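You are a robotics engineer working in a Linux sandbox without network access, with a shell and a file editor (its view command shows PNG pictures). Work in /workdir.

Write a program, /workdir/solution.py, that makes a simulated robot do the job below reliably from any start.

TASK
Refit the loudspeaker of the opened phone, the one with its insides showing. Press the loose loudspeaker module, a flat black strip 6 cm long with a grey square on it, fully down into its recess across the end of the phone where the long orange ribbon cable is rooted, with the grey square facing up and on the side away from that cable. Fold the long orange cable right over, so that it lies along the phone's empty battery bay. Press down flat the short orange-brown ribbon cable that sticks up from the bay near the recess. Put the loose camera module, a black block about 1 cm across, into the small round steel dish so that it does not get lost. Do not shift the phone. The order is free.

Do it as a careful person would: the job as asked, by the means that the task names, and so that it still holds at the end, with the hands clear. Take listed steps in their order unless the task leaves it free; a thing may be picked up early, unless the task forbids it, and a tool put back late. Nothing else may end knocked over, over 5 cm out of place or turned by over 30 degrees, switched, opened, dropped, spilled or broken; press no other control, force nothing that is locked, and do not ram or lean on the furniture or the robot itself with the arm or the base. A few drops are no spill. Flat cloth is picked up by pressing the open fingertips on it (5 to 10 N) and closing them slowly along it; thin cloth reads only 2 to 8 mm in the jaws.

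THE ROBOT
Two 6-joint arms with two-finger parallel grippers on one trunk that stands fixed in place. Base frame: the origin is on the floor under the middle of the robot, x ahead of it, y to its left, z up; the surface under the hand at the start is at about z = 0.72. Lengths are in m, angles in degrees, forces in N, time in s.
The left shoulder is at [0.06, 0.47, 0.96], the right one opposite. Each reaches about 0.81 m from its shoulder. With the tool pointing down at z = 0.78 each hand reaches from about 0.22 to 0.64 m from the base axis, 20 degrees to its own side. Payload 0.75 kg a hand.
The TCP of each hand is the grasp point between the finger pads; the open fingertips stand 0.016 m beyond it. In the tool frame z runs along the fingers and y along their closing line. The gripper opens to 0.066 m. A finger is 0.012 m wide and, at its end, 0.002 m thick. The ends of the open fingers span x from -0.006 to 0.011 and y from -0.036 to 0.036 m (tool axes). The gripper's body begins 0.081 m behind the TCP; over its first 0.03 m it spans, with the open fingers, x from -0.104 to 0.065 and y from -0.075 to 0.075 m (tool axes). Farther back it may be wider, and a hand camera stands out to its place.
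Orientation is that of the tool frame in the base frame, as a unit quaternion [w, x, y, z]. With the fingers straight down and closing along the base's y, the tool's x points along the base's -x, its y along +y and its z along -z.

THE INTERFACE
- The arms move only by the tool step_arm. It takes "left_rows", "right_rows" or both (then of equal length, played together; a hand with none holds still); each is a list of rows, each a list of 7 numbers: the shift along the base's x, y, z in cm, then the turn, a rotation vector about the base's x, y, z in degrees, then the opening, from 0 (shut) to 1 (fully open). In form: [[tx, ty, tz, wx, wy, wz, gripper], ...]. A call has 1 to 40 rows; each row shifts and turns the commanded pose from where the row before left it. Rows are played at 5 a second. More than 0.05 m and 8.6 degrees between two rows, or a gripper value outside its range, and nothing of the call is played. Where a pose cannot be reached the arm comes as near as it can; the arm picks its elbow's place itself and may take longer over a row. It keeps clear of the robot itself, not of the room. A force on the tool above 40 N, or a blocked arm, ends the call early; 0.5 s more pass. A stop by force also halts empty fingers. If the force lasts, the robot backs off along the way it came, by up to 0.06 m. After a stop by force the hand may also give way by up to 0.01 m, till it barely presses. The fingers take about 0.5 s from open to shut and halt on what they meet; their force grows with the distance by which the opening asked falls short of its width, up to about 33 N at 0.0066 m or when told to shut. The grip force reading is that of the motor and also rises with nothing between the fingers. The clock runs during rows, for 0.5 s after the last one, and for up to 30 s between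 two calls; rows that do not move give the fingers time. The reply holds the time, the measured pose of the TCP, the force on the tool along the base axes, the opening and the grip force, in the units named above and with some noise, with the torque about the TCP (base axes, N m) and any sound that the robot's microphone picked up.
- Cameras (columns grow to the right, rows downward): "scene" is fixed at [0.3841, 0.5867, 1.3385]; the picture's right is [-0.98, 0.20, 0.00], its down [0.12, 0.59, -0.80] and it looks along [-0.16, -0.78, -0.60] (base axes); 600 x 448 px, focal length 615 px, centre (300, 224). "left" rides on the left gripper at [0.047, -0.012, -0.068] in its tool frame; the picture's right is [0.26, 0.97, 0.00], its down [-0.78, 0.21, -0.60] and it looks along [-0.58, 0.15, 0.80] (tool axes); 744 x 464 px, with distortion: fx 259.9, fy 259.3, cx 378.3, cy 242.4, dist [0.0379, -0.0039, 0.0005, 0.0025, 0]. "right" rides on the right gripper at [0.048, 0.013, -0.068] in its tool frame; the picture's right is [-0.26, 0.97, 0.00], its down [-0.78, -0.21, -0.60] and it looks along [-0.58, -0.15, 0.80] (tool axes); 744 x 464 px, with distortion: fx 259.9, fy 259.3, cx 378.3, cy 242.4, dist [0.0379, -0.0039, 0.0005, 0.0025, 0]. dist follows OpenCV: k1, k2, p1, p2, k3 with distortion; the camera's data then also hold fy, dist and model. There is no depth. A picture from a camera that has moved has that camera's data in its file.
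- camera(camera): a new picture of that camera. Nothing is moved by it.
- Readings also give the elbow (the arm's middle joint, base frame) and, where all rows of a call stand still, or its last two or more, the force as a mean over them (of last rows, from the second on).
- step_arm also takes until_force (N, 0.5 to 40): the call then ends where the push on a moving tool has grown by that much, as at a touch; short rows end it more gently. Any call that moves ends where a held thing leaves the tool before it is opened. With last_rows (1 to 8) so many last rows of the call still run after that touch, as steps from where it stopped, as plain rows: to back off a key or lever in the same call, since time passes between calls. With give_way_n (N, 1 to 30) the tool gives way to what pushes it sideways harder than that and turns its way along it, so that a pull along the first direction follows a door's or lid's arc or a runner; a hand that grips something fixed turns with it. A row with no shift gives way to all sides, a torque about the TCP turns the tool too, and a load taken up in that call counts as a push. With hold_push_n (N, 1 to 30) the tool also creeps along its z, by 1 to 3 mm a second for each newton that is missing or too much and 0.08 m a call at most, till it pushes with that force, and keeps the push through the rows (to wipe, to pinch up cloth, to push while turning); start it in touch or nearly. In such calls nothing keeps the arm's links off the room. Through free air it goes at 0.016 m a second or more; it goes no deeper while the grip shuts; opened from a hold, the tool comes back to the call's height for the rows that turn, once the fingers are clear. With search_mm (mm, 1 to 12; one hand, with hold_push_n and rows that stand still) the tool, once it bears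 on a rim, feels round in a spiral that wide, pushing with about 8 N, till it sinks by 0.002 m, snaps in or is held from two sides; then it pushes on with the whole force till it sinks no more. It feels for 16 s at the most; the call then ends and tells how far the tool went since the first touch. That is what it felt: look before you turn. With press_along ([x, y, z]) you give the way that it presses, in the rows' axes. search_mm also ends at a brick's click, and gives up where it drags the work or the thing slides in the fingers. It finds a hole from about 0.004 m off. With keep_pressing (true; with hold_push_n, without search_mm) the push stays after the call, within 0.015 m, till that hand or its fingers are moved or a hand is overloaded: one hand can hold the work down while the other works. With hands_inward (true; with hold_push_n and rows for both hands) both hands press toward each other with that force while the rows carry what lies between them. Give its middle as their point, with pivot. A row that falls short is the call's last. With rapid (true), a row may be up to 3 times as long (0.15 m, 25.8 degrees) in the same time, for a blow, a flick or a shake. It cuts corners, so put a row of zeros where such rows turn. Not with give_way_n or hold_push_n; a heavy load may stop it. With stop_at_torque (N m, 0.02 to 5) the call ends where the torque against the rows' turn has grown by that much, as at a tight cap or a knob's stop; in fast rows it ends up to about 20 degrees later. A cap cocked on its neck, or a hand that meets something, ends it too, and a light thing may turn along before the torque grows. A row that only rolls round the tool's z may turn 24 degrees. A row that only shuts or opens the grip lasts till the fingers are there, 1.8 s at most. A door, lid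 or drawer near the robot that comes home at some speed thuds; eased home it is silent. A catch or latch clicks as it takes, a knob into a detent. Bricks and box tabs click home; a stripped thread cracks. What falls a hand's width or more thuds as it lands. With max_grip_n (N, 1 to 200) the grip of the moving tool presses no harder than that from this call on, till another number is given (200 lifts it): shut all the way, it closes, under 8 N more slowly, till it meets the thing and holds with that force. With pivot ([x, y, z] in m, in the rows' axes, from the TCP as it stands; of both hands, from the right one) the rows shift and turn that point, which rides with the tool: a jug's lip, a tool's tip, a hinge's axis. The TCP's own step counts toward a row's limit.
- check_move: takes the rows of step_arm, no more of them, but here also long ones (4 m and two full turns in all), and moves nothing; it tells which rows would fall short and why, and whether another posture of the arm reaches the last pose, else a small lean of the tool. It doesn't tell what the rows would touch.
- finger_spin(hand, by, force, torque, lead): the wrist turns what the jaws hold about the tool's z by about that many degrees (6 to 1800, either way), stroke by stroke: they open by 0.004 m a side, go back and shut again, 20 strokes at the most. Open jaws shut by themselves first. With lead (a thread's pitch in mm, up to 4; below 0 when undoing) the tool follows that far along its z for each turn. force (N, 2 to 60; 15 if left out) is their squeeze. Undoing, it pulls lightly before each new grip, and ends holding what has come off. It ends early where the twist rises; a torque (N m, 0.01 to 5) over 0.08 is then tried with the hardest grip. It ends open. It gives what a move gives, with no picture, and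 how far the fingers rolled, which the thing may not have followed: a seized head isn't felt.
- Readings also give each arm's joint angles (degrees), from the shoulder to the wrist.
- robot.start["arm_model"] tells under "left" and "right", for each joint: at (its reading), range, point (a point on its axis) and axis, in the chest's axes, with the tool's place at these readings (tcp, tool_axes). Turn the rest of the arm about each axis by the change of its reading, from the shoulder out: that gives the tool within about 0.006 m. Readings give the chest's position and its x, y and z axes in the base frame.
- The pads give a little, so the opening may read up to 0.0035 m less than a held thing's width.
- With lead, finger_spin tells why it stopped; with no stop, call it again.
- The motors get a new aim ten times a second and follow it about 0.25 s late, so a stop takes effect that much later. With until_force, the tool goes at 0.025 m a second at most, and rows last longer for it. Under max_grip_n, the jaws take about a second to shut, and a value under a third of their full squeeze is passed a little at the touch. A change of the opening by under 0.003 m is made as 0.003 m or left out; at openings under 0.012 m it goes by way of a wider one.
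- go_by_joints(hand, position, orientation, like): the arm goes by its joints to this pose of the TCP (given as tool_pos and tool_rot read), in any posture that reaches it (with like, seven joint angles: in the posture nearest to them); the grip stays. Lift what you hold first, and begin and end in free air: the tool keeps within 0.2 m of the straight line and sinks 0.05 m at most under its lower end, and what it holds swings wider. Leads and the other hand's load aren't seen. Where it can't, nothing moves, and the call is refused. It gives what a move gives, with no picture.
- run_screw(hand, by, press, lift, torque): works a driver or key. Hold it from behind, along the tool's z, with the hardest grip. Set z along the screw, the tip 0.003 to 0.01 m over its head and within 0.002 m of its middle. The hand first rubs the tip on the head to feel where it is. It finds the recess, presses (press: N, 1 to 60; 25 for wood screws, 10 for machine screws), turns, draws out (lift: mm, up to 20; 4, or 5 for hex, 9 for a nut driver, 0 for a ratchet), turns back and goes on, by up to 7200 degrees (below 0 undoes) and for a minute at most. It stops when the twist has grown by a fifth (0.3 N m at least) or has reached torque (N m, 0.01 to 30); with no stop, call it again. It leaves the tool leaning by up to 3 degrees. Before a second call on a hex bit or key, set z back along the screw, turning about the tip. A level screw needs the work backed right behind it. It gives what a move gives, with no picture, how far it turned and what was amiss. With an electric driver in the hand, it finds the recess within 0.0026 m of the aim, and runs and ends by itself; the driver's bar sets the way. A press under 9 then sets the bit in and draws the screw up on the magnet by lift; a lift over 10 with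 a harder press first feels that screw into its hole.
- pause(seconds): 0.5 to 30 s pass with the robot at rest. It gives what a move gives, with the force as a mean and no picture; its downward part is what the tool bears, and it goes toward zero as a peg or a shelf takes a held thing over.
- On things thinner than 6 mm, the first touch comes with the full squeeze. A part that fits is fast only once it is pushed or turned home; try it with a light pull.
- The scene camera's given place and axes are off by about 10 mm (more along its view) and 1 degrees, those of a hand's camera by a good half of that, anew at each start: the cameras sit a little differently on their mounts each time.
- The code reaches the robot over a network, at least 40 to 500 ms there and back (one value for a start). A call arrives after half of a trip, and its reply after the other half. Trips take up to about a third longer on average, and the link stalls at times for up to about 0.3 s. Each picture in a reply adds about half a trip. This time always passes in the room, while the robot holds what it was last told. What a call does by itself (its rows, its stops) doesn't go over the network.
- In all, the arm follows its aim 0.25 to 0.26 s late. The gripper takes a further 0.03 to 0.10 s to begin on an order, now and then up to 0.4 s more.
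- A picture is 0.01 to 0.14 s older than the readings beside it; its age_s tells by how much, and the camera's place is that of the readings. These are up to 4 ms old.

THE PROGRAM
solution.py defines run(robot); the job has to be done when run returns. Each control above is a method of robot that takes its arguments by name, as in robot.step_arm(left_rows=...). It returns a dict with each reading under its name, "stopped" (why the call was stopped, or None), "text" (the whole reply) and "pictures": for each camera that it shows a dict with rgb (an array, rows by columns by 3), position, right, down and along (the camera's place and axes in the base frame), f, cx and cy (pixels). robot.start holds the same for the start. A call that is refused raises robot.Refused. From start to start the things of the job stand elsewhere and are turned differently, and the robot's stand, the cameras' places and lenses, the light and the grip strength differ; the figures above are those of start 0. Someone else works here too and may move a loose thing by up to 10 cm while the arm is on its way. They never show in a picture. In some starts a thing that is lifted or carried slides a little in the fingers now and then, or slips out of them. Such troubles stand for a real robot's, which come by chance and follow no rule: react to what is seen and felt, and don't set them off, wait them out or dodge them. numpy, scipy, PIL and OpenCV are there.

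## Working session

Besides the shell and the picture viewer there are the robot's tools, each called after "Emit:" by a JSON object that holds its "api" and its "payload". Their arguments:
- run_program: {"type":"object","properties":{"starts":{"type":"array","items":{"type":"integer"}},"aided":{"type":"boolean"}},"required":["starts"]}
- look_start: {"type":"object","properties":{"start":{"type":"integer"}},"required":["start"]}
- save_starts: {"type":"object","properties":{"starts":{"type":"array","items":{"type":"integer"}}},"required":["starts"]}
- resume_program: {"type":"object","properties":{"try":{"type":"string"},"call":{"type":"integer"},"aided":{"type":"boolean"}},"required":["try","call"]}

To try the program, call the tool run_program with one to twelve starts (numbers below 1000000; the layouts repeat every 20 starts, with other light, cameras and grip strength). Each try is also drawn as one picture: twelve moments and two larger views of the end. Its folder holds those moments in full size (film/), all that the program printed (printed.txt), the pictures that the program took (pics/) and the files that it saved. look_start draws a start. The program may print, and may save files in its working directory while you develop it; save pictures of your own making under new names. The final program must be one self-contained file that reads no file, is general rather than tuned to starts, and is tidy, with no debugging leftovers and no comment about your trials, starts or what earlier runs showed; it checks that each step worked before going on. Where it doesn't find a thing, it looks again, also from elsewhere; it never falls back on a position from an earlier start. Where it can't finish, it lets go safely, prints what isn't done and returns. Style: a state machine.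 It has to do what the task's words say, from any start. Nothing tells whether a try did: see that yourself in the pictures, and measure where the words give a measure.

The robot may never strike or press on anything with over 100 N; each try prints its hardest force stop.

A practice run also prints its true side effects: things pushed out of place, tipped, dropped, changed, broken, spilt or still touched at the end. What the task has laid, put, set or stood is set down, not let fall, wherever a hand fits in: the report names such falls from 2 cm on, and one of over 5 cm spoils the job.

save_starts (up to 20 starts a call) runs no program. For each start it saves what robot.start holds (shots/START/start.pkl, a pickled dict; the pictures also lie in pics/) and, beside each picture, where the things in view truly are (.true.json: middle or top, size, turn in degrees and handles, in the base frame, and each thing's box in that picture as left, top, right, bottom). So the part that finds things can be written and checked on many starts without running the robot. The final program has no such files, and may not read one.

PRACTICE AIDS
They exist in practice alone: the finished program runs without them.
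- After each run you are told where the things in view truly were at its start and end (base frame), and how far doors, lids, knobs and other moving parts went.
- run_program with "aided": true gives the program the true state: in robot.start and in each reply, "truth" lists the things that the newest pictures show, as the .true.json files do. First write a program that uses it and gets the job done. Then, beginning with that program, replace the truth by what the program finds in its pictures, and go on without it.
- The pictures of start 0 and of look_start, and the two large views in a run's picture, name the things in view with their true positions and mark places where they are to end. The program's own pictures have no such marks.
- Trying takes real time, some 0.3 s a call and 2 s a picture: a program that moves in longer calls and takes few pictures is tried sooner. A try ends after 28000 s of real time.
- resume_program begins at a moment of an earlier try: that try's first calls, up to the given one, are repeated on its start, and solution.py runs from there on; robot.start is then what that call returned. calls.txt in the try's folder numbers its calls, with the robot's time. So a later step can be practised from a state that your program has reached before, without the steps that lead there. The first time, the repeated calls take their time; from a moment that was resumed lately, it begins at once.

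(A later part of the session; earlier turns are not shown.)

Emit:
{"api": "run_program", "payload": {"starts": [1], "aided": true}}

```text
start 1: the program ran to its end; ended at 22 s after 27 calls; force stops 0; side effects: none; picture: runs/002_start1/film.png
truly, at the start (base frame, m): old loudspeaker module middle [0.487, 0.05, 0.722], turned -90.0 degrees; phone speaker seat top [0.342, -0.028, 0.722], turned -92.0 degrees; wide orange flat cable middle [0.375, -0.025, 0.742], turned to 60.0 degrees (shut 0.0, open 180.0); short brown flat cable middle [0.321, -0.002, 0.738], turned to 52.0 degrees (shut 0.0, open 100.0); front camera module middle [0.427, 0.03, 0.722], turned -126.0 degrees; steel screw dish middle [0.546, -0.02, 0.728], turned 23.0 degrees; wide cable plug middle [0.389, -0.062, 0.791], turned to -11.0 degrees (shut -25.0, open 1.0); wide cable middle middle [0.382, -0.042, 0.768], turned to -7.1 degrees (shut -25.0, open 1.0); old phone battery middle [0.408, -0.116, 0.722], turned -136.0 degrees; old phone battery pull tab middle [0.436, -0.144, 0.722], turned to -9.0 degrees (shut -9.0, open 180.0); old phone battery lead middle [0.43, -0.065, 0.723], turned to -0.1 degrees (shut -10.0, open 170.0); fine tweezer leaf middle [0.335, 0.168, 0.724], turned to 8.2 degrees (shut 0.0, open 8.0); fine tweezers middle [0.343, 0.175, 0.724], turned 1.0 degrees; opened phone middle [0.346, 0.033, 0.724], turned -92.0 degrees; new phone battery lead middle [0.567, -0.201, 0.723], turned to -0.1 degrees (shut -10.0, open 170.0); precision screwdriver middle [0.389, 0.194, 0.726], turned -37.0 degrees
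truly, at the end (base frame, m): old loudspeaker module middle [0.487, 0.05, 0.722], turned -90.0 degrees; phone speaker seat top [0.342, -0.028, 0.722], turned -92.0 degrees; wide orange flat cable middle [0.375, -0.025, 0.742], turned to 60.0 degrees (shut 0.0, open 180.0); short brown flat cable middle [0.321, -0.002, 0.738], turned to 52.0 degrees (shut 0.0, open 100.0); front camera module middle [0.427, 0.03, 0.722], turned -126.0 degrees; steel screw dish middle [0.546, -0.02, 0.728], turned 23.0 degrees; wide cable plug middle [0.389, -0.062, 0.791], turned to -11.0 degrees (shut -25.0, open 1.0); wide cable middle middle [0.382, -0.042, 0.768], turned to -7.1 degrees (shut -25.0, open 1.0); opened phone middle [0.346, 0.033, 0.724], turned -92.0 degrees; old phone battery middle [0.408, -0.116, 0.722], turned -136.0 degrees; old phone battery lead middle [0.43, -0.065, 0.723], turned to -0.1 degrees (shut -10.0, open 170.0); fine tweezer leaf middle [0.335, 0.168, 0.724], turned to 8.2 degrees (shut 0.0, open 8.0); old blue toothbrush middle [0.347, 0.304, 0.727], turned -90.0 degrees; old phone battery pull tab middle [0.436, -0.144, 0.722], turned to -9.0 degrees (shut -9.0, open 180.0); small steel bracket middle [0.442, 0.07, 0.72], turned -90.0 degrees; fine tweezers middle [0.343, 0.175, 0.724], turned 1.0 degrees
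truly, parts that move: wide orange flat cable turns from 0 (shut) to 180 (open) degrees: 60 at the start, 60 to 60 on the way, 60 at the end; short brown flat cable turns from 0 (shut) to 100 (open) degrees: 52 at the start, 52 to 52 on the way, 52 at the end; wide cable plug turns from -25 (shut) to 1 (open) degrees: -11 at the start, -11 to -11 on the way, -11 at the end; wide cable middle turns from -25 (shut) to 1 (open) degrees: -7.1 at the start, -7.1 to -7.1 on the way, -7.1 at the end; old phone battery pull tab turns from -9 (shut) to 180 (open) degrees: -9 at the start, -9 to -9 on the way, -9 at the end; old phone battery lead turns from -10 (shut) to 170 (open) degrees: -0.1 at the start, -0.1 to -0.1 on the way, -0.1 at the end; fine tweezer leaf turns from 0 (shut) to 8 (open) degrees: 8.2 at the start, 8.2 to 8.2 on the way, 8.2 at the end; new phone battery lead turns from -10 (shut) to 170 (open) degrees: -0.1 at the start, -0.1 to -0.1 on the way, -0.1 at the end
Aug  5 2026, 12:25:43) [GCC 15.3.0]
left cmd [0.33 0.33 1.  ] err mm [-0.4 -1.6  1.3] deg [ 0.23  0.69 -0.11] F [12.2, -5.8, 4.5] None []
time_s: 2.2
left_tool_pos: [0.3296, 0.3284, 1.0013]
left_tool_rot: [-0.006, 0.001, 1.0, 0.002]
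left_ft_force: [12.2, -5.8, 4.5]
left_ft_torque: [0.25, 0.27, -0.01]
left_gripper_width: 0.0661
left_grip_force: 0.1
left_joint angles: [27.6, -8.6, 0.0, 111.1, 0.2, 78.3, 27.4]
left_elbow: [0.0719, 0.4639, 1.266]
right_tool_pos: [0.3949, -0.136, 0.9424]
right_tool_rot: [-0.005, -0.001, 1.0, -0.004]
right_ft_force: [4.4, 3.5, 2.5]
right_ft_torque: [-0.13, 0.25, -0.03]
right_gripper_width: 0.0661
right_grip_force: 0.3
right_joint angles: [44.9, 25.4, 0.0, 76.7, 0.1, 78.7, 44.8]
right_elbow: [0.189, -0.3408, 1.205]
left joints allow a turn about the tool's z of: [200.0, -140.0]
chest position: [-0.0001, 0.0, 0.9601]
chest axes: [[1.0, 0.0, 0.0], [0.0, 1.0, 0.0], [0.0, 0.0, 1.0]]
right cmd [0.36 0.   0.92] err mm [-0.7 -3.7  2.8] deg [ 0.   -0.34 -0.11] F [-12.7, -20.2, -4.0] None []
taken dict_keys(['stopped', 'text', 'taken', 'truth', 'pictures'])
right cmd [0.36 0.   0.86] err mm [ 0.5 -0.6  6.5] deg [ 0.34 -0.57 -0.23] F [3.3, 3.3, 4.4] None []
right cmd [0.36 0.01 0.82] err mm [-1.1 -3.9  4.1] deg [-0.23 -0.23 -0.34] F [-7.6, -13.0, 1.8] None []
right cmd [0.33 0.03 0.79] err mm [-0.7 -3.5  5.6] deg [-0.11 -0.34 -0.23] F [-4.5, -10.5, 3.1] None []
right cmd [0.33 0.03 0.79] err mm [-0.9 -3.4  4.1] deg [-0.11 -0.34 -0.23] F [-7.0, -13.3, 3.7] None []
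right cmd [0.33 0.03 0.79] err mm [-0.9 -3.1  4.1] deg [-0.11 -0.34 -0.23] F [-7.9, -15.9, 2.8] None []
right cmd [0.33 0.03 0.85] err mm [ -2.4  -6.6 -22. ] deg [-1.95  0.69 -0.34] F [0.5, -0.1, -7.2] None []
right cmd [0.485 0.05  0.85 ] err mm [-103.1  -14.3    1.1] deg [-0.11 -0.46 -0.11] F [-4.6, -7.5, 2.1] None []
right cmd [0.485 0.05  0.8  ] err mm [-106.1  -19.5  -16.9] deg [-1.72  0.57  0.11] F [15.1, 24.6, -3.7] None []
right cmd [0.485 0.05  0.765] err mm [-102.8  -15.7    2.9] deg [ 0.   -0.34  0.  ] F [3.8, 6.6, 3.3] None []
right cmd [0.485 0.05  0.86 ] err mm [-102.   -16.4   -2.4] deg [-0.11 -0.46 -0.23] F [-1.4, -3.7, 2.3] None []
right cmd [ 0.345 -0.02   0.86 ] err mm [-101.6  -17.    -9.7] deg [-1.57 -0.2  -0.53] F [10.6, 17.6, -4.2] None []
right cmd [ 0.335 -0.02   0.82 ] err mm [-98.1 -15.7   8.9] deg [ 0.21 -1.04 -0.53] F [2.1, 1.8, 5.0] None []
right cmd [ 0.345 -0.02   0.9  ] err mm [-99.6 -15.9  -9.2] deg [-1.15  0.34 -0.23] F [8.8, 16.8, -1.1] None []
```

```bash
cd /workdir; ls runs/002_start1 runs/002_start1/pics runs/002_start1/film; head -c 3000 runs/002_start1/calls.txt; head -3 runs/002_start1/printed.txt
```

```text
runs/002_start1:
calls.txt
film
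film.png
log.pkl
pics
printed.txt
solution.py

runs/002_start1/film:
00_0s.png
01_5s.png
02_5s.png
03_11s.png
04_11s.png
05_11s.png
06_11s.png
07_16s.png
08_16s.png
09_22s.png
10_22s.png
11_22s.png

runs/002_start1/pics:
000_left.json
000_left.png
000_right.json
000_right.png
000_scene.json
000_scene.png
003_right.json
003_right.png
006_right.json
006_right.png
008_right.json
008_right.png
010_right.json
010_right.png
012_right.json
012_right.png
015_right.json
015_right.png
016_scene.json
016_scene.png
020_right.json
020_right.png
022_right.json
022_right.png
023_scene.json
023_scene.png
026_right.json
026_right.png
028_right.json
028_right.png
1 2.2 s step_arm
2 3.8 s step_arm
3 3.8 s camera
4 5.1 s step_arm
5 5.1 s camera
6 6.2 s step_arm
7 6.2 s camera
8 7.3 s step_arm
9 7.4 s camera
10 9.0 s step_arm
11 9.1 s camera
12 10.7 s step_arm
13 10.8 s camera
14 10.9 s camera
15 11.9 s step_arm
16 13.1 s step_arm
17 14.1 s step_arm
18 14.2 s camera
19 15.4 s step_arm
20 15.5 s camera
21 15.6 s camera
22 17.0 s step_arm
23 18.9 s step_arm
24 19.0 s camera
25 20.0 s step_arm
26 20.1 s camera
27 21.7 s step_arm
/workdir/runs/002_start1 True 3.13.15 (main, Aug  5 2026, 12:25:43) [GCC 15.3.0]
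left cmd [0.33 0.33 1.  ] err mm [-0.4 -1.6  1.3] deg [ 0.23  0.69 -0.11] F [12.2, -5.8, 4.5] None []
time_s: 2.2
```

View /workdir/runs/002_start1/film.png

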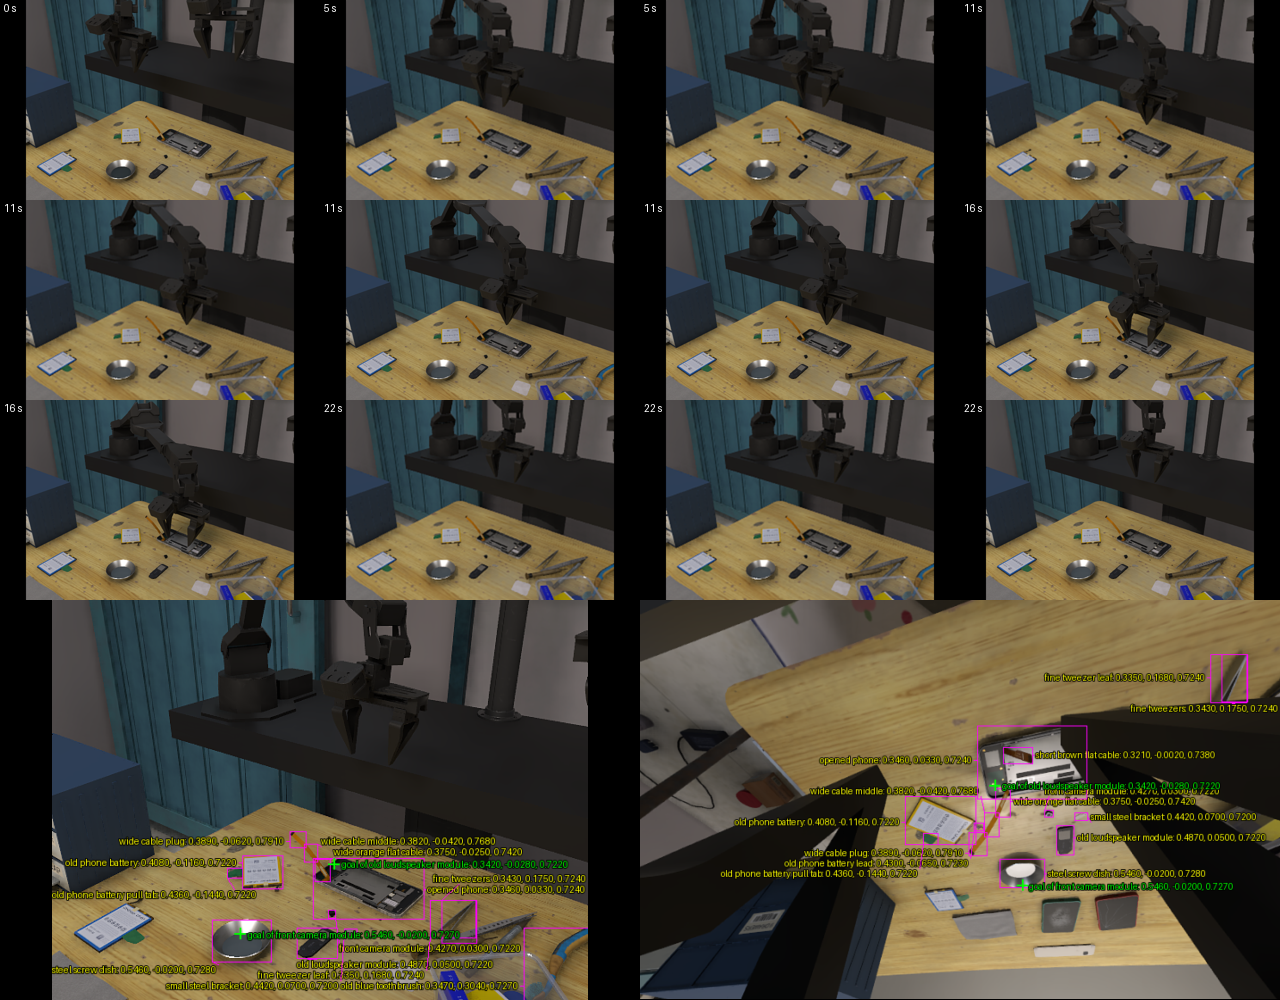

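```bash
cd /workdir; cat > mont.py <<'E'
import sys,cv2,numpy as np
def mont(ims,cols,out,labels=None):
    h=max(i.shape[0] for i in ims); w=max(i.shape[1] for i in ims)
    rows=(len(ims)+cols-1)//cols
    M=np.zeros((rows*h,cols*w,3),np.uint8)
    for k,i in enumerate(ims):
        if i.ndim==2: i=cv2.cvtColor(i,cv2.COLOR_GRAY2BGR)
        i=np.ascontiguousarray(i)
        if labels: cv2.putText(i,str(labels[k]),(4,16),0,0.5,(0,255,255),1)
        M[k//cols*h:k//cols*h+i.shape[0],k%cols*w:k%cols*w+i.shape[1]]=i
    cv2.imwrite(out,M)
if __name__=='__main__':
    cols=int(sys.argv[1]); fs=sys.argv[2:]
    mont([cv2.imread(f) for f in fs],cols,'/workdir/v/m.png',[f.split('/')[-1] for f in fs])
E
cd runs/002_start1/pics; python3 /workdir/mont.py 2 003_right.png 006_right.png 008_right.png 010_right.png 015_right.png 022_right.png
```

```text
(no output)
```

View /workdir/v/m.png

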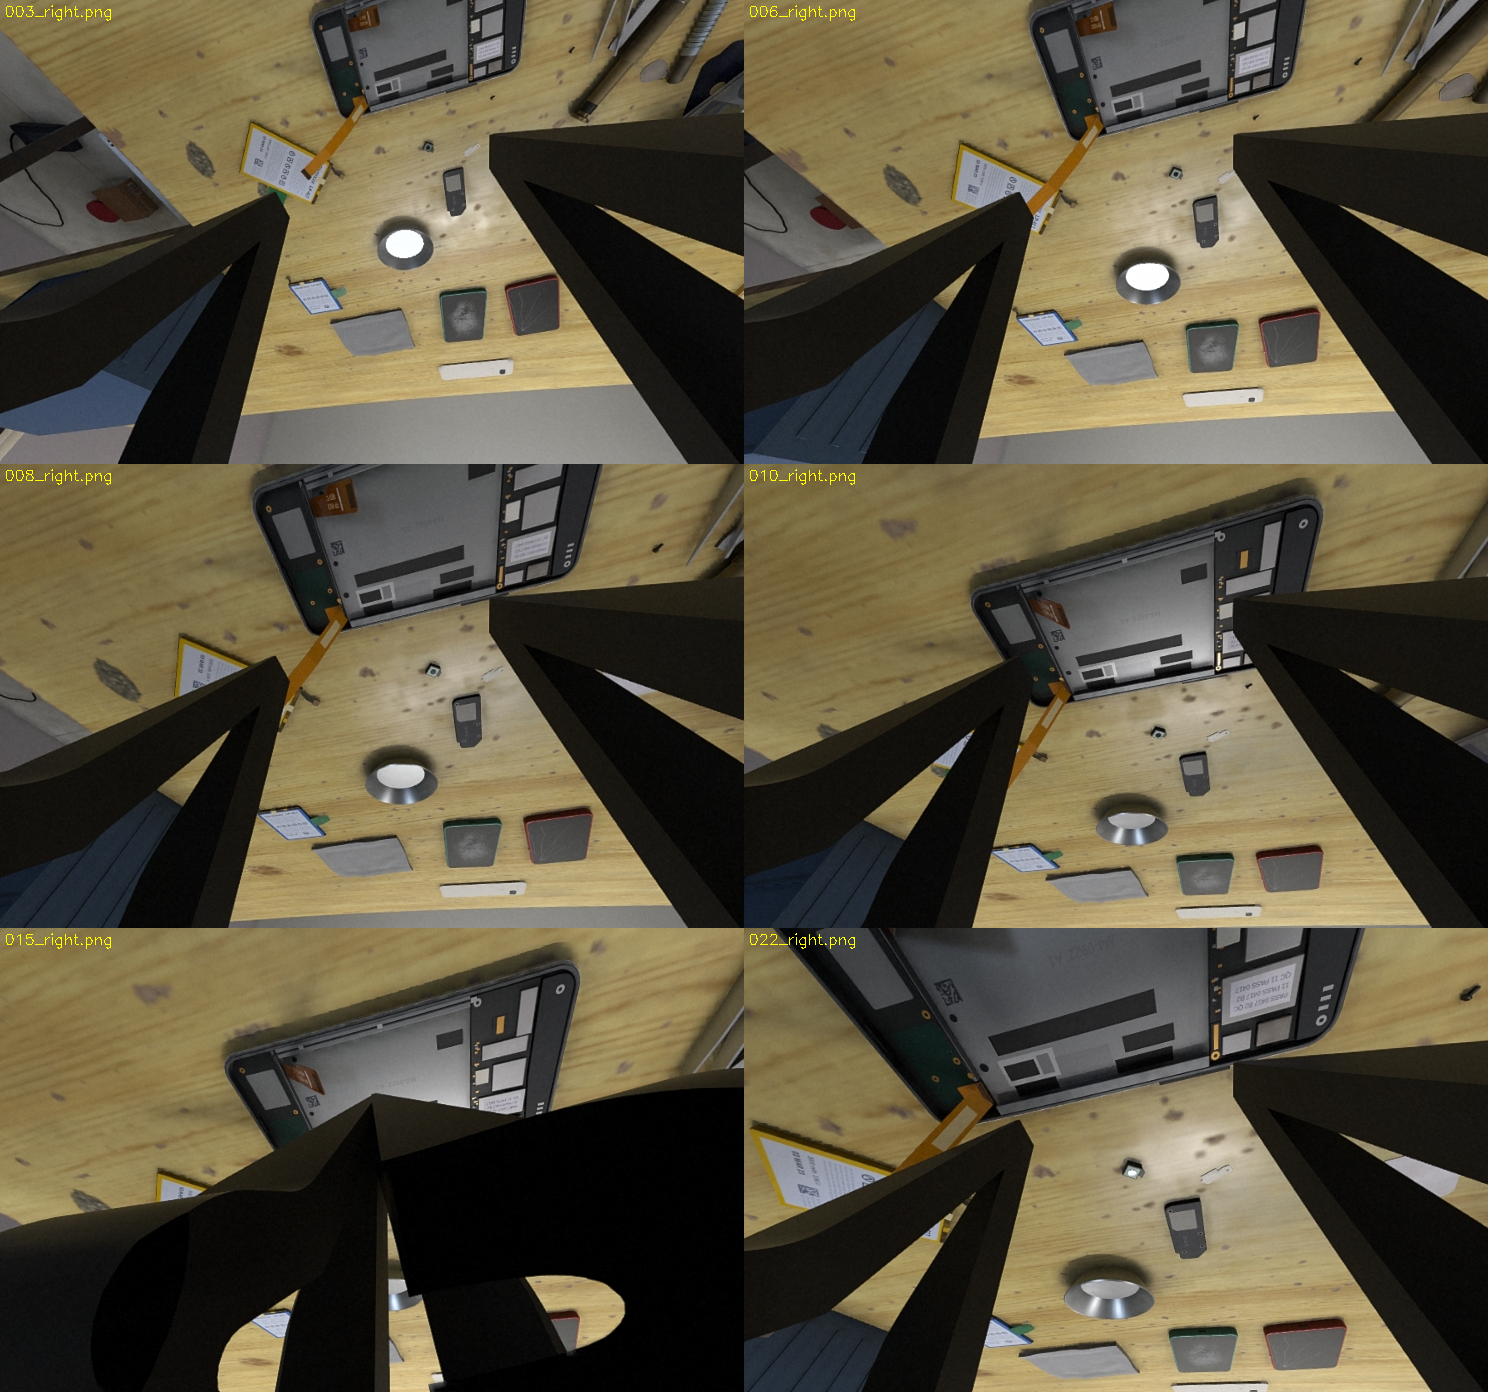

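```bash
cd /workdir
cat > lib.py <<'E'
import numpy as np, pickle, cv2
from scipy.spatial.transform import Rotation as Rot
np.set_printoptions(suppress=True,linewidth=200)
R0=np.diag([-1.,1,-1]); RF=np.diag([1.,-1,-1])
def q2R(q): return Rot.from_quat([q[1],q[2],q[3],q[0]]).as_matrix()
def R2q(R):
    q=Rot.from_matrix(R).as_quat(); return [float(q[3]),*map(float,q[:3])]
def rz(a): return Rot.from_euler('z',a,degrees=True).as_matrix()
def ry(a): return Rot.from_euler('y',a,degrees=True).as_matrix()
def rx(a): return Rot.from_euler('x',a,degrees=True).as_matrix()
def rv(R): return Rot.from_matrix(R).as_rotvec()
def vR(w): return cv2.Rodrigues(np.array(w,float))[0]
IDX=[0,1,3,4,5,6]
class Kin:
    def __init__(s,start,side):
        m=start['arm_model'][side]; c=np.array(start['chest position'])
        s.q0=np.radians(m['at'])[IDX]; s.rng=np.radians(m['range'])[IDX]
        s.pt=np.array(m['point'])[IDX]+c; s.ax=np.array(m['axis'])[IDX]; s.ax/=np.linalg.norm(s.ax,axis=1)[:,None]
        s.tcp=np.array(m['tcp'])+c; s.R=Rot.from_matrix(np.array(m['tool_axes']).T).as_matrix()
    def fk(s,q):
        R=np.eye(3); t=np.zeros(3); A=[];P=[]
        for i in range(6):
            A.append(R@s.ax[i]); P.append(R@s.pt[i]+t)
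            Ri=vR(s.ax[i]*(q[i]-s.q0[i])); t=t+R@(s.pt[i]-Ri@s.pt[i]); R=R@Ri
        p=R@s.tcp+t; A=np.array(A);P=np.array(P)
        return p,R@s.R,np.vstack([np.cross(A,p-P).T,A.T])
    def ik(s,p,R,q):
        q=np.array(q,float)
        for _ in range(60):
            p1,R1,J=s.fk(q); e=np.r_[p-p1,rv(R@R1.T)]
            if np.abs(e).max()<1e-6: return q,True
            d=np.linalg.solve(J.T@J+1e-6*np.eye(6),J.T@e); q+=d*min(1,0.3/np.abs(d).max())
        return q,False
LOG=[]
class Arm:
    def __init__(s,robot,side):
        s.r=robot; s.side=side; s.last=robot.start; s.k=Kin(robot.start,side)
        s.p=s.pos(); s.R=s.rot(); s.g=1.0
    def pos(s): return np.array(s.last[s.side+'_tool_pos'])
    def rot(s): return q2R(s.last[s.side+'_tool_rot'])
    def q(s): return np.radians(s.last[s.side+'_joint angles'])[IDX]
    def go(s,p=None,R=None,g=None,step=0.03,hold=0,verbose=True,**kw):
        p=s.p if p is None else np.array(p,float); R=s.R if R is None else R; g=s.g if g is None else g
        d=p-s.p; w=np.degrees(rv(R@s.R.T))
        n=int(max(1,np.ceil(np.linalg.norm(d)/step),np.ceil(np.linalg.norm(w)/7)))
        rows=[[*(d*100/n),*(w/n),g]]*n+[[0,0,0,0,0,0,g]]*hold
        rows=[[float(x) for x in r] for r in rows]
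        s.last=s.r.step_arm(**{s.side+'_rows':rows},**kw); s.p=p; s.R=R; s.g=g
        LOG.append(dict(kind='move',side=s.side,p=p,R=R,g=g,rep=s.last))
        e=np.degrees(rv(s.rot()@R.T))
        extra=[l for l in s.last['text'].split('\n') if not l.startswith(('time','left','right','chest'))]
        if verbose or extra: print(s.side,'cmd',p.round(4),'err mm',((s.pos()-p)*1000).round(1),'deg',e.round(2),'F',s.last[s.side+'_ft_force'],s.last['stopped'] or '',extra or '')
        return s.last
    def pic(s,tag,cam=None):
        r=s.r.camera(camera=cam or s.side); LOG.append(dict(kind='pic',tag=tag,side=s.side,cam=cam or s.side,pic=r['pictures'][cam or s.side],rep=s.last,truth=r.get('truth'))); return r
def save(robot): pickle.dump(dict(start=robot.start,log=LOG),open('log.pkl','wb'))
E
cat > solution.py <<'E'
import sys; sys.path.insert(0,'/workdir')
from lib import *
def run(robot):
    L=Arm(robot,'left'); A=Arm(robot,'right')
    L.go([0.33,0.33,1.0],R0)
    A.go([0.40,-0.1,0.92],R0)
    print(A.last['text'])
    for a in (90,179): 
        A.go(None,rz(-a)@R0); print(np.degrees(A.q()))
    k=0
    for lean,p in [(25,[0.38,-0.03,0.88]),(25,[0.37,0.03,0.86]),(25,[0.35,0.03,0.82]),(25,[0.33,0.03,0.80]),(25,[0.34,0.07,0.77]),(25,[0.33,0.02,0.78]),(25,[0.33,-0.01,0.79]),(10,[0.32,-0.02,0.78]),(10,[0.31,-0.03,0.76]),(10,[0.32,-0.02,0.86]),
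                   (30,[0.46,0.0,0.86]),(30,[0.46,0.0,0.82])]:
        A.go(p,ry(-lean)@RF,hold=2); A.pic(k); k+=1; print(np.degrees(A.q()))
    A.pic('s','scene')
    for g in (0.7,0.5,0.33,0.2,0.0,1.0):
        A.go(g=g,hold=3); A.pic('g%g'%g); print(A.last['right_gripper_width'],A.last['right_grip_force'])
    A.go([0.40,-0.15,0.92],ry(-20)@RF)
    A.go([0.33,-0.33,0.98],RF)
    L.go([0.40,0.15,0.92],R0)
    for a in (90,179): 
        L.go(None,rz(a)@R0); print(np.degrees(L.q()))
    for lean,p in [(25,[0.38,0.03,0.88]),(25,[0.35,0.03,0.82]),(25,[0.33,0.01,0.79]),(25,[0.46,0.05,0.86]),(25,[0.48,0.05,0.80]),(25,[0.48,0.05,0.77]),(25,[0.42,0.03,0.77])]:
        L.go(p,ry(-lean)@RF,hold=2); L.pic(k); k+=1; print(np.degrees(L.q()))
    L.pic('s','scene')
    L.go([0.42,0.1,0.9])
    save(robot)
E
```

```text
(no output)
```

```bash
cd /workdir; python3 -c "
from lib import *
st=pickle.load(open('shots/1/start.pkl','rb'))
for side,sg in (('right',-1),('left',1)):
  k=Kin(st,side)
  for s2 in (1,-1):
    q=k.q0
    for a in range(0,181,20):
        q,ok=k.ik(np.array([.4,sg*.1,.92]),rz(s2*a)@R0,q)
    print(side,s2,ok,np.degrees(q).round())
"
```

```text
right 1 True [  47.   32.   70.   -0.   78. -133.]
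right -1 True [ 47.  32.  70.  -0.  78. 227.]
left 1 True [ 47.  32.  70.  -0.  78. 227.]
left -1 True [  47.   32.   70.   -0.   78. -133.]
```

```bash
cd /workdir; sed -i 's/A.go(None,rz(-a)@R0)/A.go(None,rz(a)@R0)/; s/L.go(None,rz(a)@R0)/L.go(None,rz(-a)@R0)/' solution.py
```

```text
(no output)
```

Emit:
{"api": "run_program", "payload": {"starts": [7]}}

```text
start 7: the program ran to its end; ended at 84 s after 62 calls; force stops 0; side effects: none; picture: runs/003_start7/film.png
truly, at the start (base frame, m): old loudspeaker module middle [0.487, 0.05, 0.722], turned -90.0 degrees; phone speaker seat top [0.342, -0.028, 0.722], turned -92.0 degrees; wide orange flat cable middle [0.375, -0.025, 0.742], turned to 60.0 degrees (shut 0.0, open 180.0); short brown flat cable middle [0.321, -0.002, 0.738], turned to 52.0 degrees (shut 0.0, open 100.0); front camera module middle [0.415, 0.019, 0.722], turned 119.0 degrees; steel screw dish middle [0.524, -0.124, 0.728], turned 141.0 degrees; wide cable plug middle [0.389, -0.062, 0.791], turned to -11.0 degrees (shut -25.0, open 1.0); fine tweezer leaf middle [0.335, 0.168, 0.724], turned to 8.2 degrees (shut 0.0, open 8.0); fine tweezers middle [0.343, 0.175, 0.724], turned 1.0 degrees; wide cable middle middle [0.382, -0.042, 0.768], turned to -7.1 degrees (shut -25.0, open 1.0); opened phone middle [0.346, 0.033, 0.724], turned -92.0 degrees; precision screwdriver middle [0.389, 0.194, 0.726], turned -37.0 degrees; perforated tweezer leaf middle [0.341, 0.207, 0.726], turned to 1.7 degrees (shut 0.0, open 2.0); perforated tweezers middle [0.333, 0.212, 0.723], turned 147.0 degrees; swivel cap middle [0.435, 0.158, 0.728], turned to 0.0 degrees (shut 0.0, open 360.0); ribbed pry tool middle [0.351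, 0.235, 0.724], turned 171.0 degrees
truly, at the end (base frame, m): old loudspeaker module middle [0.487, 0.05, 0.722], turned -90.0 degrees; phone speaker seat top [0.337, -0.036, 0.722], turned -91.0 degrees; wide orange flat cable middle [0.37, -0.034, 0.742], turned to 59.0 degrees (shut 0.0, open 180.0); short brown flat cable middle [0.316, -0.012, 0.74], turned to 60.0 degrees (shut 0.0, open 100.0); front camera module middle [0.415, 0.019, 0.722], turned 119.0 degrees; steel screw dish middle [0.524, -0.124, 0.728], turned 141.0 degrees; tiny black screw middle [0.4, 0.089, 0.721], turned -157.0 degrees; swivel cap middle [0.435, 0.158, 0.728], turned to 0.0 degrees (shut 0.0, open 360.0); small steel bracket middle [0.442, 0.07, 0.72], turned -90.0 degrees; white pry card middle [0.469, 0.163, 0.72], turned -90.0 degrees; precision screwdriver middle [0.389, 0.194, 0.726], turned -37.0 degrees; opened phone middle [0.342, 0.025, 0.724], turned -91.0 degrees; fine tweezer leaf middle [0.335, 0.168, 0.724], turned to 8.2 degrees (shut 0.0, open 8.0); fine tweezers middle [0.343, 0.175, 0.724], turned 1.0 degrees; sim eject pin middle [0.417, 0.206, 0.72], turned -90.0 degrees; wide cable middle middle [0.378, -0.051, 0.767], turned to -10.3 degrees (shut -25.0, open 1.0)
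truly, parts that move: wide orange flat cable turns from 0 (shut) to 180 (open) degrees: 60 at the start, 59 to 60 on the way, 59 at the end; short brown flat cable turns from 0 (shut) to 100 (open) degrees: 52 at the start, 52 to 60 on the way, 60 at the end; wide cable plug turns from -25 (shut) to 1 (open) degrees: -11 at the start, -11 to -11 on the way, -11 at the end; fine tweezer leaf turns from 0 (shut) to 8 (open) degrees: 8.2 at the start, 8.2 to 8.2 on the way, 8.2 at the end; wide cable middle turns from -25 (shut) to 1 (open) degrees: -7.1 at the start, -10.3 to -7.1 on the way, -10.3 at the end; perforated tweezer leaf turns from 0 (shut) to 2 (open) degrees: 1.7 at the start, 1.7 to 1.7 on the way, 1.7 at the end; swivel cap turns from 0 (shut) to 360 (open) degrees: 0 at the start, 0 to 0 on the way, 0 at the end; screen cleaner spray trigger turns from 0 (shut) to 20 (open) degrees: -0 at the start, -0 to -0 on the way, -0 at the end
] deg [-2.    1.87 -0.06] F [-13.5, -21.6, 1.5]  
[  57.6   50.3   53.5  -27.4   64.5 -113.4]
right cmd [0.46 0.   0.82] err mm [-3.  -2.5  3.3] deg [-1.28  1.29 -0.1 ] F [2.1, 4.3, 6.2]  
[  57.5   52.9   55.6  -28.8   59.5 -110.6]
right cmd [0.46 0.   0.82] err mm [-3.  -3.   0.6] deg [-1.44  1.51 -0.39] F [-6.1, -7.2, 4.2]  
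0.0461 0.1
right cmd [0.46 0.   0.82] err mm [-2.6 -3.5  0.1] deg [-1.44  1.51 -0.39] F [-5.5, -7.4, 3.5]  
0.0331 0.0
right cmd [0.46 0.   0.82] err mm [-2.1 -3.7 -0.2] deg [-1.41  1.29 -0.5 ] F [-0.4, -0.7, 2.4]  
0.022 0.1
right cmd [0.46 0.   0.82] err mm [-2.1 -4.  -0.9] deg [-1.55  1.29 -0.42] F [-0.2, -0.3, 3.7]  
0.013 0.0
right cmd [0.46 0.   0.82] err mm [-2.2 -4.4 -1.3] deg [-1.63  1.4  -0.56] F [-6.9, -12.9, 2.2]  
0.0 25.9
right cmd [0.46 0.   0.82] err mm [-2.5 -5.  -1.5] deg [-1.6   1.51 -0.67] F [-7.2, -13.3, 2.1]  
0.0659 0.1
right cmd [ 0.4  -0.15  0.92] err mm [ -1.8   2.9 -11.9] deg [-2.45  1.81  0.03] F [10.7, 13.7, -3.4]  
right cmd [ 0.33 -0.33  0.98] err mm [2.5 3.  1. ] deg [-1.6   1.6   0.46] F [12.0, 7.3, 0.9]  
left cmd [0.4  0.15 0.92] err mm [-0.9  0.1  3.1] deg [-0.34 -0.11  0.  ] F [-12.7, 12.5, -1.8]  
left cmd [0.4  0.15 0.92] err mm [-2.3  1.   3.2] deg [-0.16  1.46  0.32] F [-12.5, 12.6, -2.3]  
[ 42.9  24.9  81.5   1.1  74.7 -47. ]
left cmd [0.4  0.15 0.92] err mm [-0.7  0.6  3.3] deg [1.48 1.39 0.26] F [-0.9, -0.8, 3.4]  
[  43.3   25.8   79.9   -0.2   76.3 -135.4]
left cmd [0.38 0.03 0.88] err mm [-1.   3.8 -0.3] deg [2.01 1.57 0.45] F [-7.8, 16.0, 1.0]  
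[  61.6   35.6   75.1  -24.6   61.8 -108.1]
left cmd [0.35 0.03 0.82] err mm [0.9 0.2 6.4] deg [1.29 1.1  0.52] F [1.7, -4.0, 5.8]  
[ 64.7  38.1  82.  -27.8  53.9 -99.7]
left cmd [0.33 0.01 0.79] err mm [-2.6  5.3  2.1] deg [1.99 1.46 0.56] F [-4.5, 14.7, 4.7]  
[ 67.9  42.8  80.5 -28.8  53.1 -95.3]
left cmd [0.46 0.05 0.86] err mm [-3.8  2.3 -2.6] deg [1.82 1.57 0.28] F [-11.2, 16.3, -0.8]  
[  53.3   42.5   67.1  -23.1   59.5 -116.9]
left cmd [0.48 0.05 0.8 ] err mm [-4.5  3.3  0.2] deg [1.93 1.8  0.31] F [-12.3, 15.6, 4.3]  
[  51.5   49.8   64.7  -23.9   54.4 -116.6]
left cmd [0.48 0.05 0.77] err mm [-3.   2.7  0.8] deg [1.84 1.57 0.17] F [-10.5, 11.8, 5.1]  
[  51.4   53.1   64.5  -24.9   51.5 -115. ]
left cmd [0.42 0.03 0.77] err mm [ -5.5   8.8 -18. ] deg [3.3  2.49 0.5 ] F [11.9, -18.7, -8.3]  
[  57.9   51.4   71.9  -27.4   50.5 -106. ]
left cmd [0.42 0.1  0.9 ] err mm [ -0.8   0.1 -12. ] deg [2.51 2.04 0.32] F [10.5, -15.1, -3.5]
```

```bash
cd /workdir; head -34 runs/003_start7/printed.txt | grep -v '^right_\|^left_\|^chest'; ls runs/003_start7/pics/*.png | xargs -n1 basename | tr '\n' ' '; cat > show.py <<'E'
import sys,pickle,cv2
from mont import mont
d=pickle.load(open(sys.argv[1]+'/log.pkl','rb')); P=[e for e in d['log'] if e['kind']=='pic']
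cols=int(sys.argv[2]); idx=[int(a) for a in sys.argv[3:]]
mont([P[i]['pic']['rgb'][...,::-1].copy() for i in idx],cols,'v/m.png',[f"{i}:{P[i]['tag']}" for i in idx])
E
python3 show.py runs/003_start7 2 1 2 3 5 6 7
```

```text
left cmd [0.33 0.33 1.  ] err mm [ 1.9 -2.5  1.9] deg [-0.11  0.34  0.  ] F [11.6, -6.6, 2.0]  
right cmd [ 0.4  -0.1   0.92] err mm [-3.6 -3.2  4.1] deg [-0.34  0.    0.11] F [-13.6, -13.8, -2.7]  
time_s: 4.1
right joints allow a turn about the tool's z of: [120.0, -220.0]
right cmd [ 0.4  -0.1   0.92] err mm [-2.2 -3.2  2.7] deg [ 0.    1.46 -0.4 ] F [-12.3, -12.8, -1.4]  
[ 47.   31.7  70.2   1.   79.1 -42.9]
right cmd [ 0.4  -0.1   0.92] err mm [-1.4 -2.1  2.1] deg [-1.71  1.39 -0.6 ] F [-7.2, -9.7, 0.8]  
[  47.5   32.9   68.2   -0.2   81.1 -131. ]
right cmd [ 0.38 -0.03  0.88] err mm [-1.1 -1.2  4.6] deg [-1.23  0.99 -0.27] F [2.8, 3.9, 6.2]  
[  61.8   35.2   75.1  -24.9   61.4 -107.8]
right cmd [0.37 0.03 0.86] err mm [-0.9 -4.9 -0.1] deg [-1.82  1.1  -0.29] F [-9.5, -24.0, 0.1]  
[  65.5   47.3   57.6  -24.3   68.2 -106.9]
right cmd [0.35 0.03 0.82] err mm [ 1.4 -1.9  5.4] deg [-1.21  0.99 -0.38] F [2.2, 4.5, 6.1]  
[  67.3   48.5   62.2  -25.5   63.2 -102.1]
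right cmd [0.33 0.03 0.8 ] err mm [ 2.  -1.   7.2] deg [-1.21  0.99 -0.38] F [2.3, 4.8, 5.3]  
[ 69.3  48.8  65.5 -26.5  60.9 -98.5]
000_left.png 000_right.png 000_scene.png 008_right.png 010_right.png 012_right.png 015_right.png 017_right.png 019_right.png 022_right.png 024_right.png 026_right.png 029_right.png 031_right.png 033_right.png 035_scene.png 037_right.png 039_right.png 042_right.png 044_right.png 046_right.png 049_right.png 058_left.png 060_left.png 063_left.png 065_left.png 068_left.png 070_left.png 072_left.png 073_scene.png 
```

View /workdir/v/m.png

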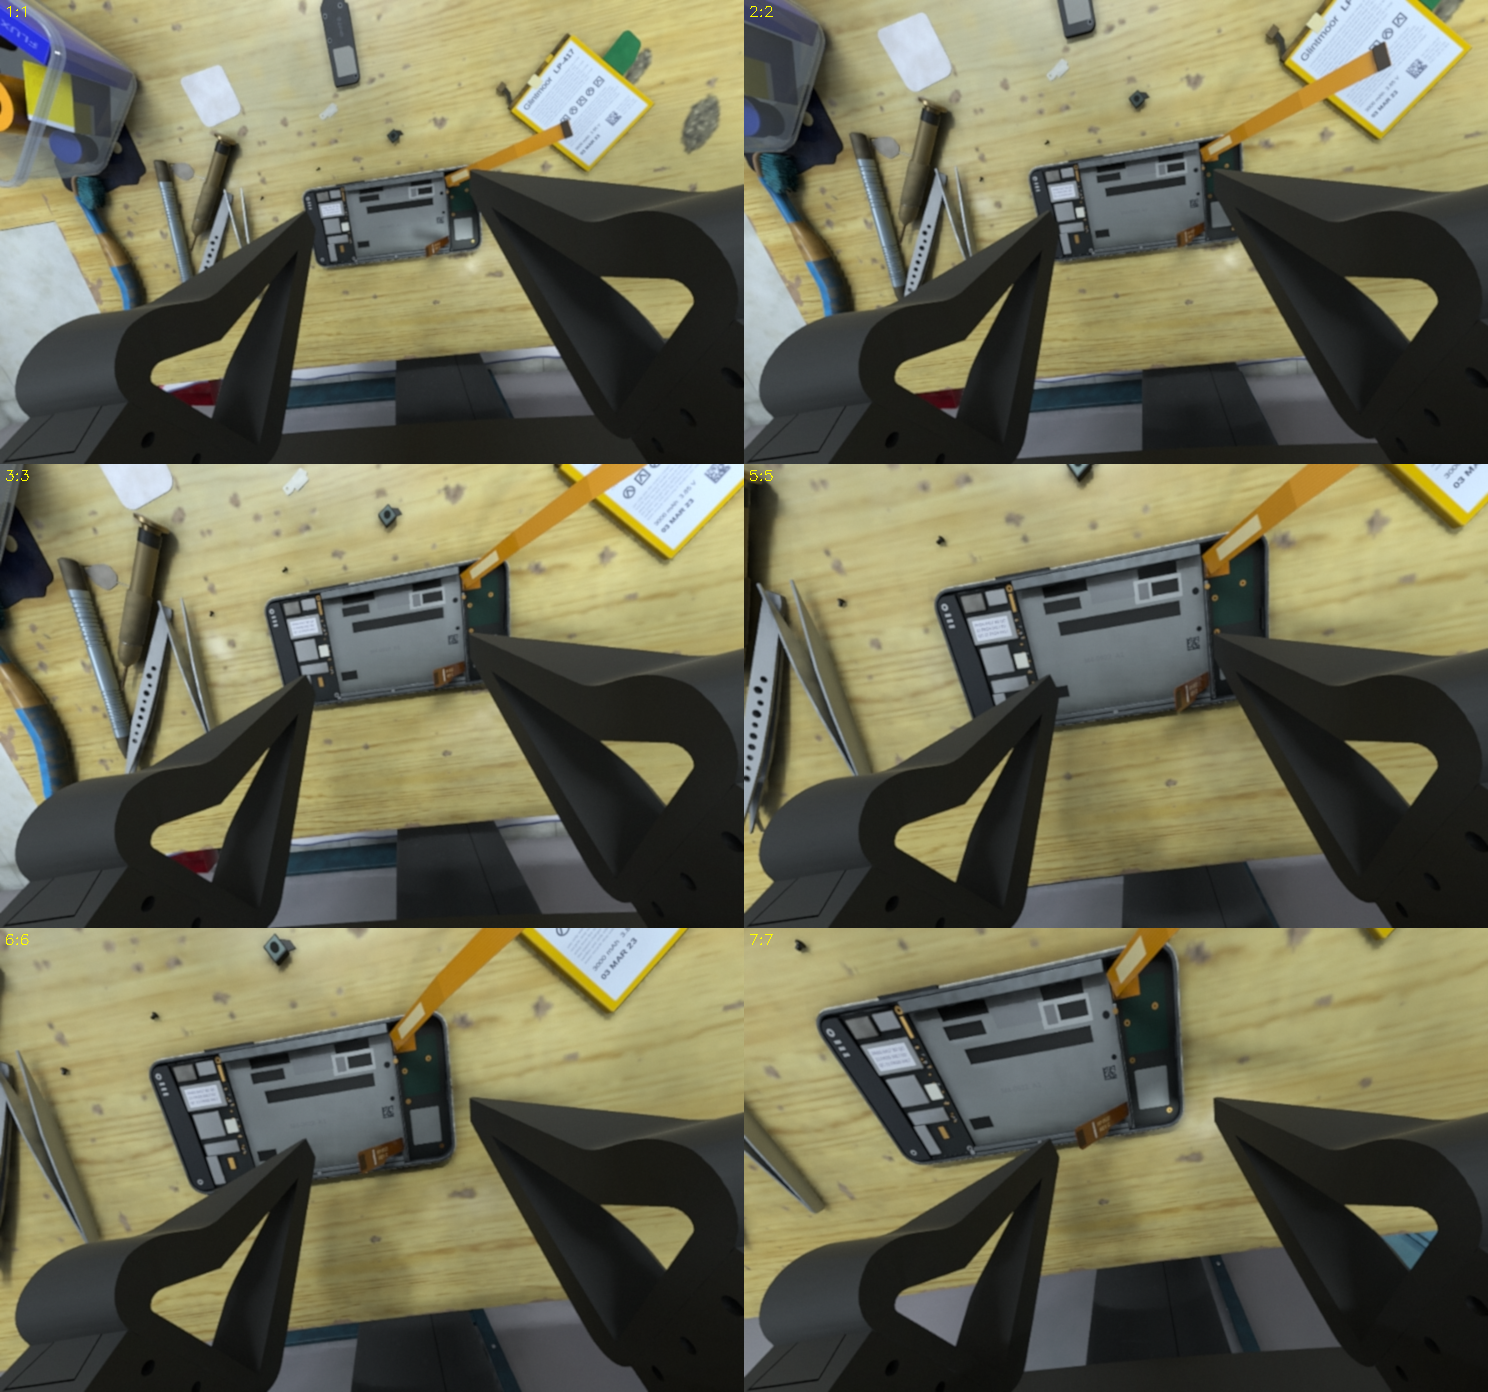

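```bash
cd /workdir; python3 show.py runs/003_start7 2 8 9 15 23 24 25; grep -n "right cmd" runs/003_start7/printed.txt | sed -n 8,16p
```

```text
35:right cmd [0.34 0.07 0.77] err mm [ 2.5 -4.5  0.2] deg [-1.77  0.99 -0.51] F [-9.5, -28.4, 4.5]  
37:right cmd [0.33 0.02 0.78] err mm [ -2.2  -7.6 -17.5] deg [-3.49  1.79 -0.66] F [9.6, 23.3, -8.4]  
39:right cmd [ 0.33 -0.01  0.79] err mm [ -5.   -6.8 -16.5] deg [-3.59  1.91 -0.21] F [7.1, 20.7, -8.1]  
41:right cmd [ 0.32 -0.02  0.78] err mm [ -5.7  -6.2 -12.1] deg [-2.89  1.97  0.21] F [-4.6, -7.6, -3.8]  
43:right cmd [ 0.31 -0.03  0.76] err mm [ -2.1  -7.3 -10.2] deg [-2.63  1.74 -0.23] F [8.1, 14.0, -5.2]  
45:right cmd [ 0.32 -0.02  0.86] err mm [ -5.1  -5.7 -19.7] deg [-3.79  2.08 -0.1 ] F [-1.1, -1.6, -8.2]  
47:right cmd [0.46 0.   0.86] err mm [-5.4 -3.3 -2.3] deg [-2.    1.87 -0.06] F [-13.5, -21.6, 1.5]  
49:right cmd [0.46 0.   0.82] err mm [-3.  -2.5  3.3] deg [-1.28  1.29 -0.1 ] F [2.1, 4.3, 6.2]  
51:right cmd [0.46 0.   0.82] err mm [-3.  -3.   0.6] deg [-1.44  1.51 -0.39] F [-6.1, -7.2, 4.2]  
```

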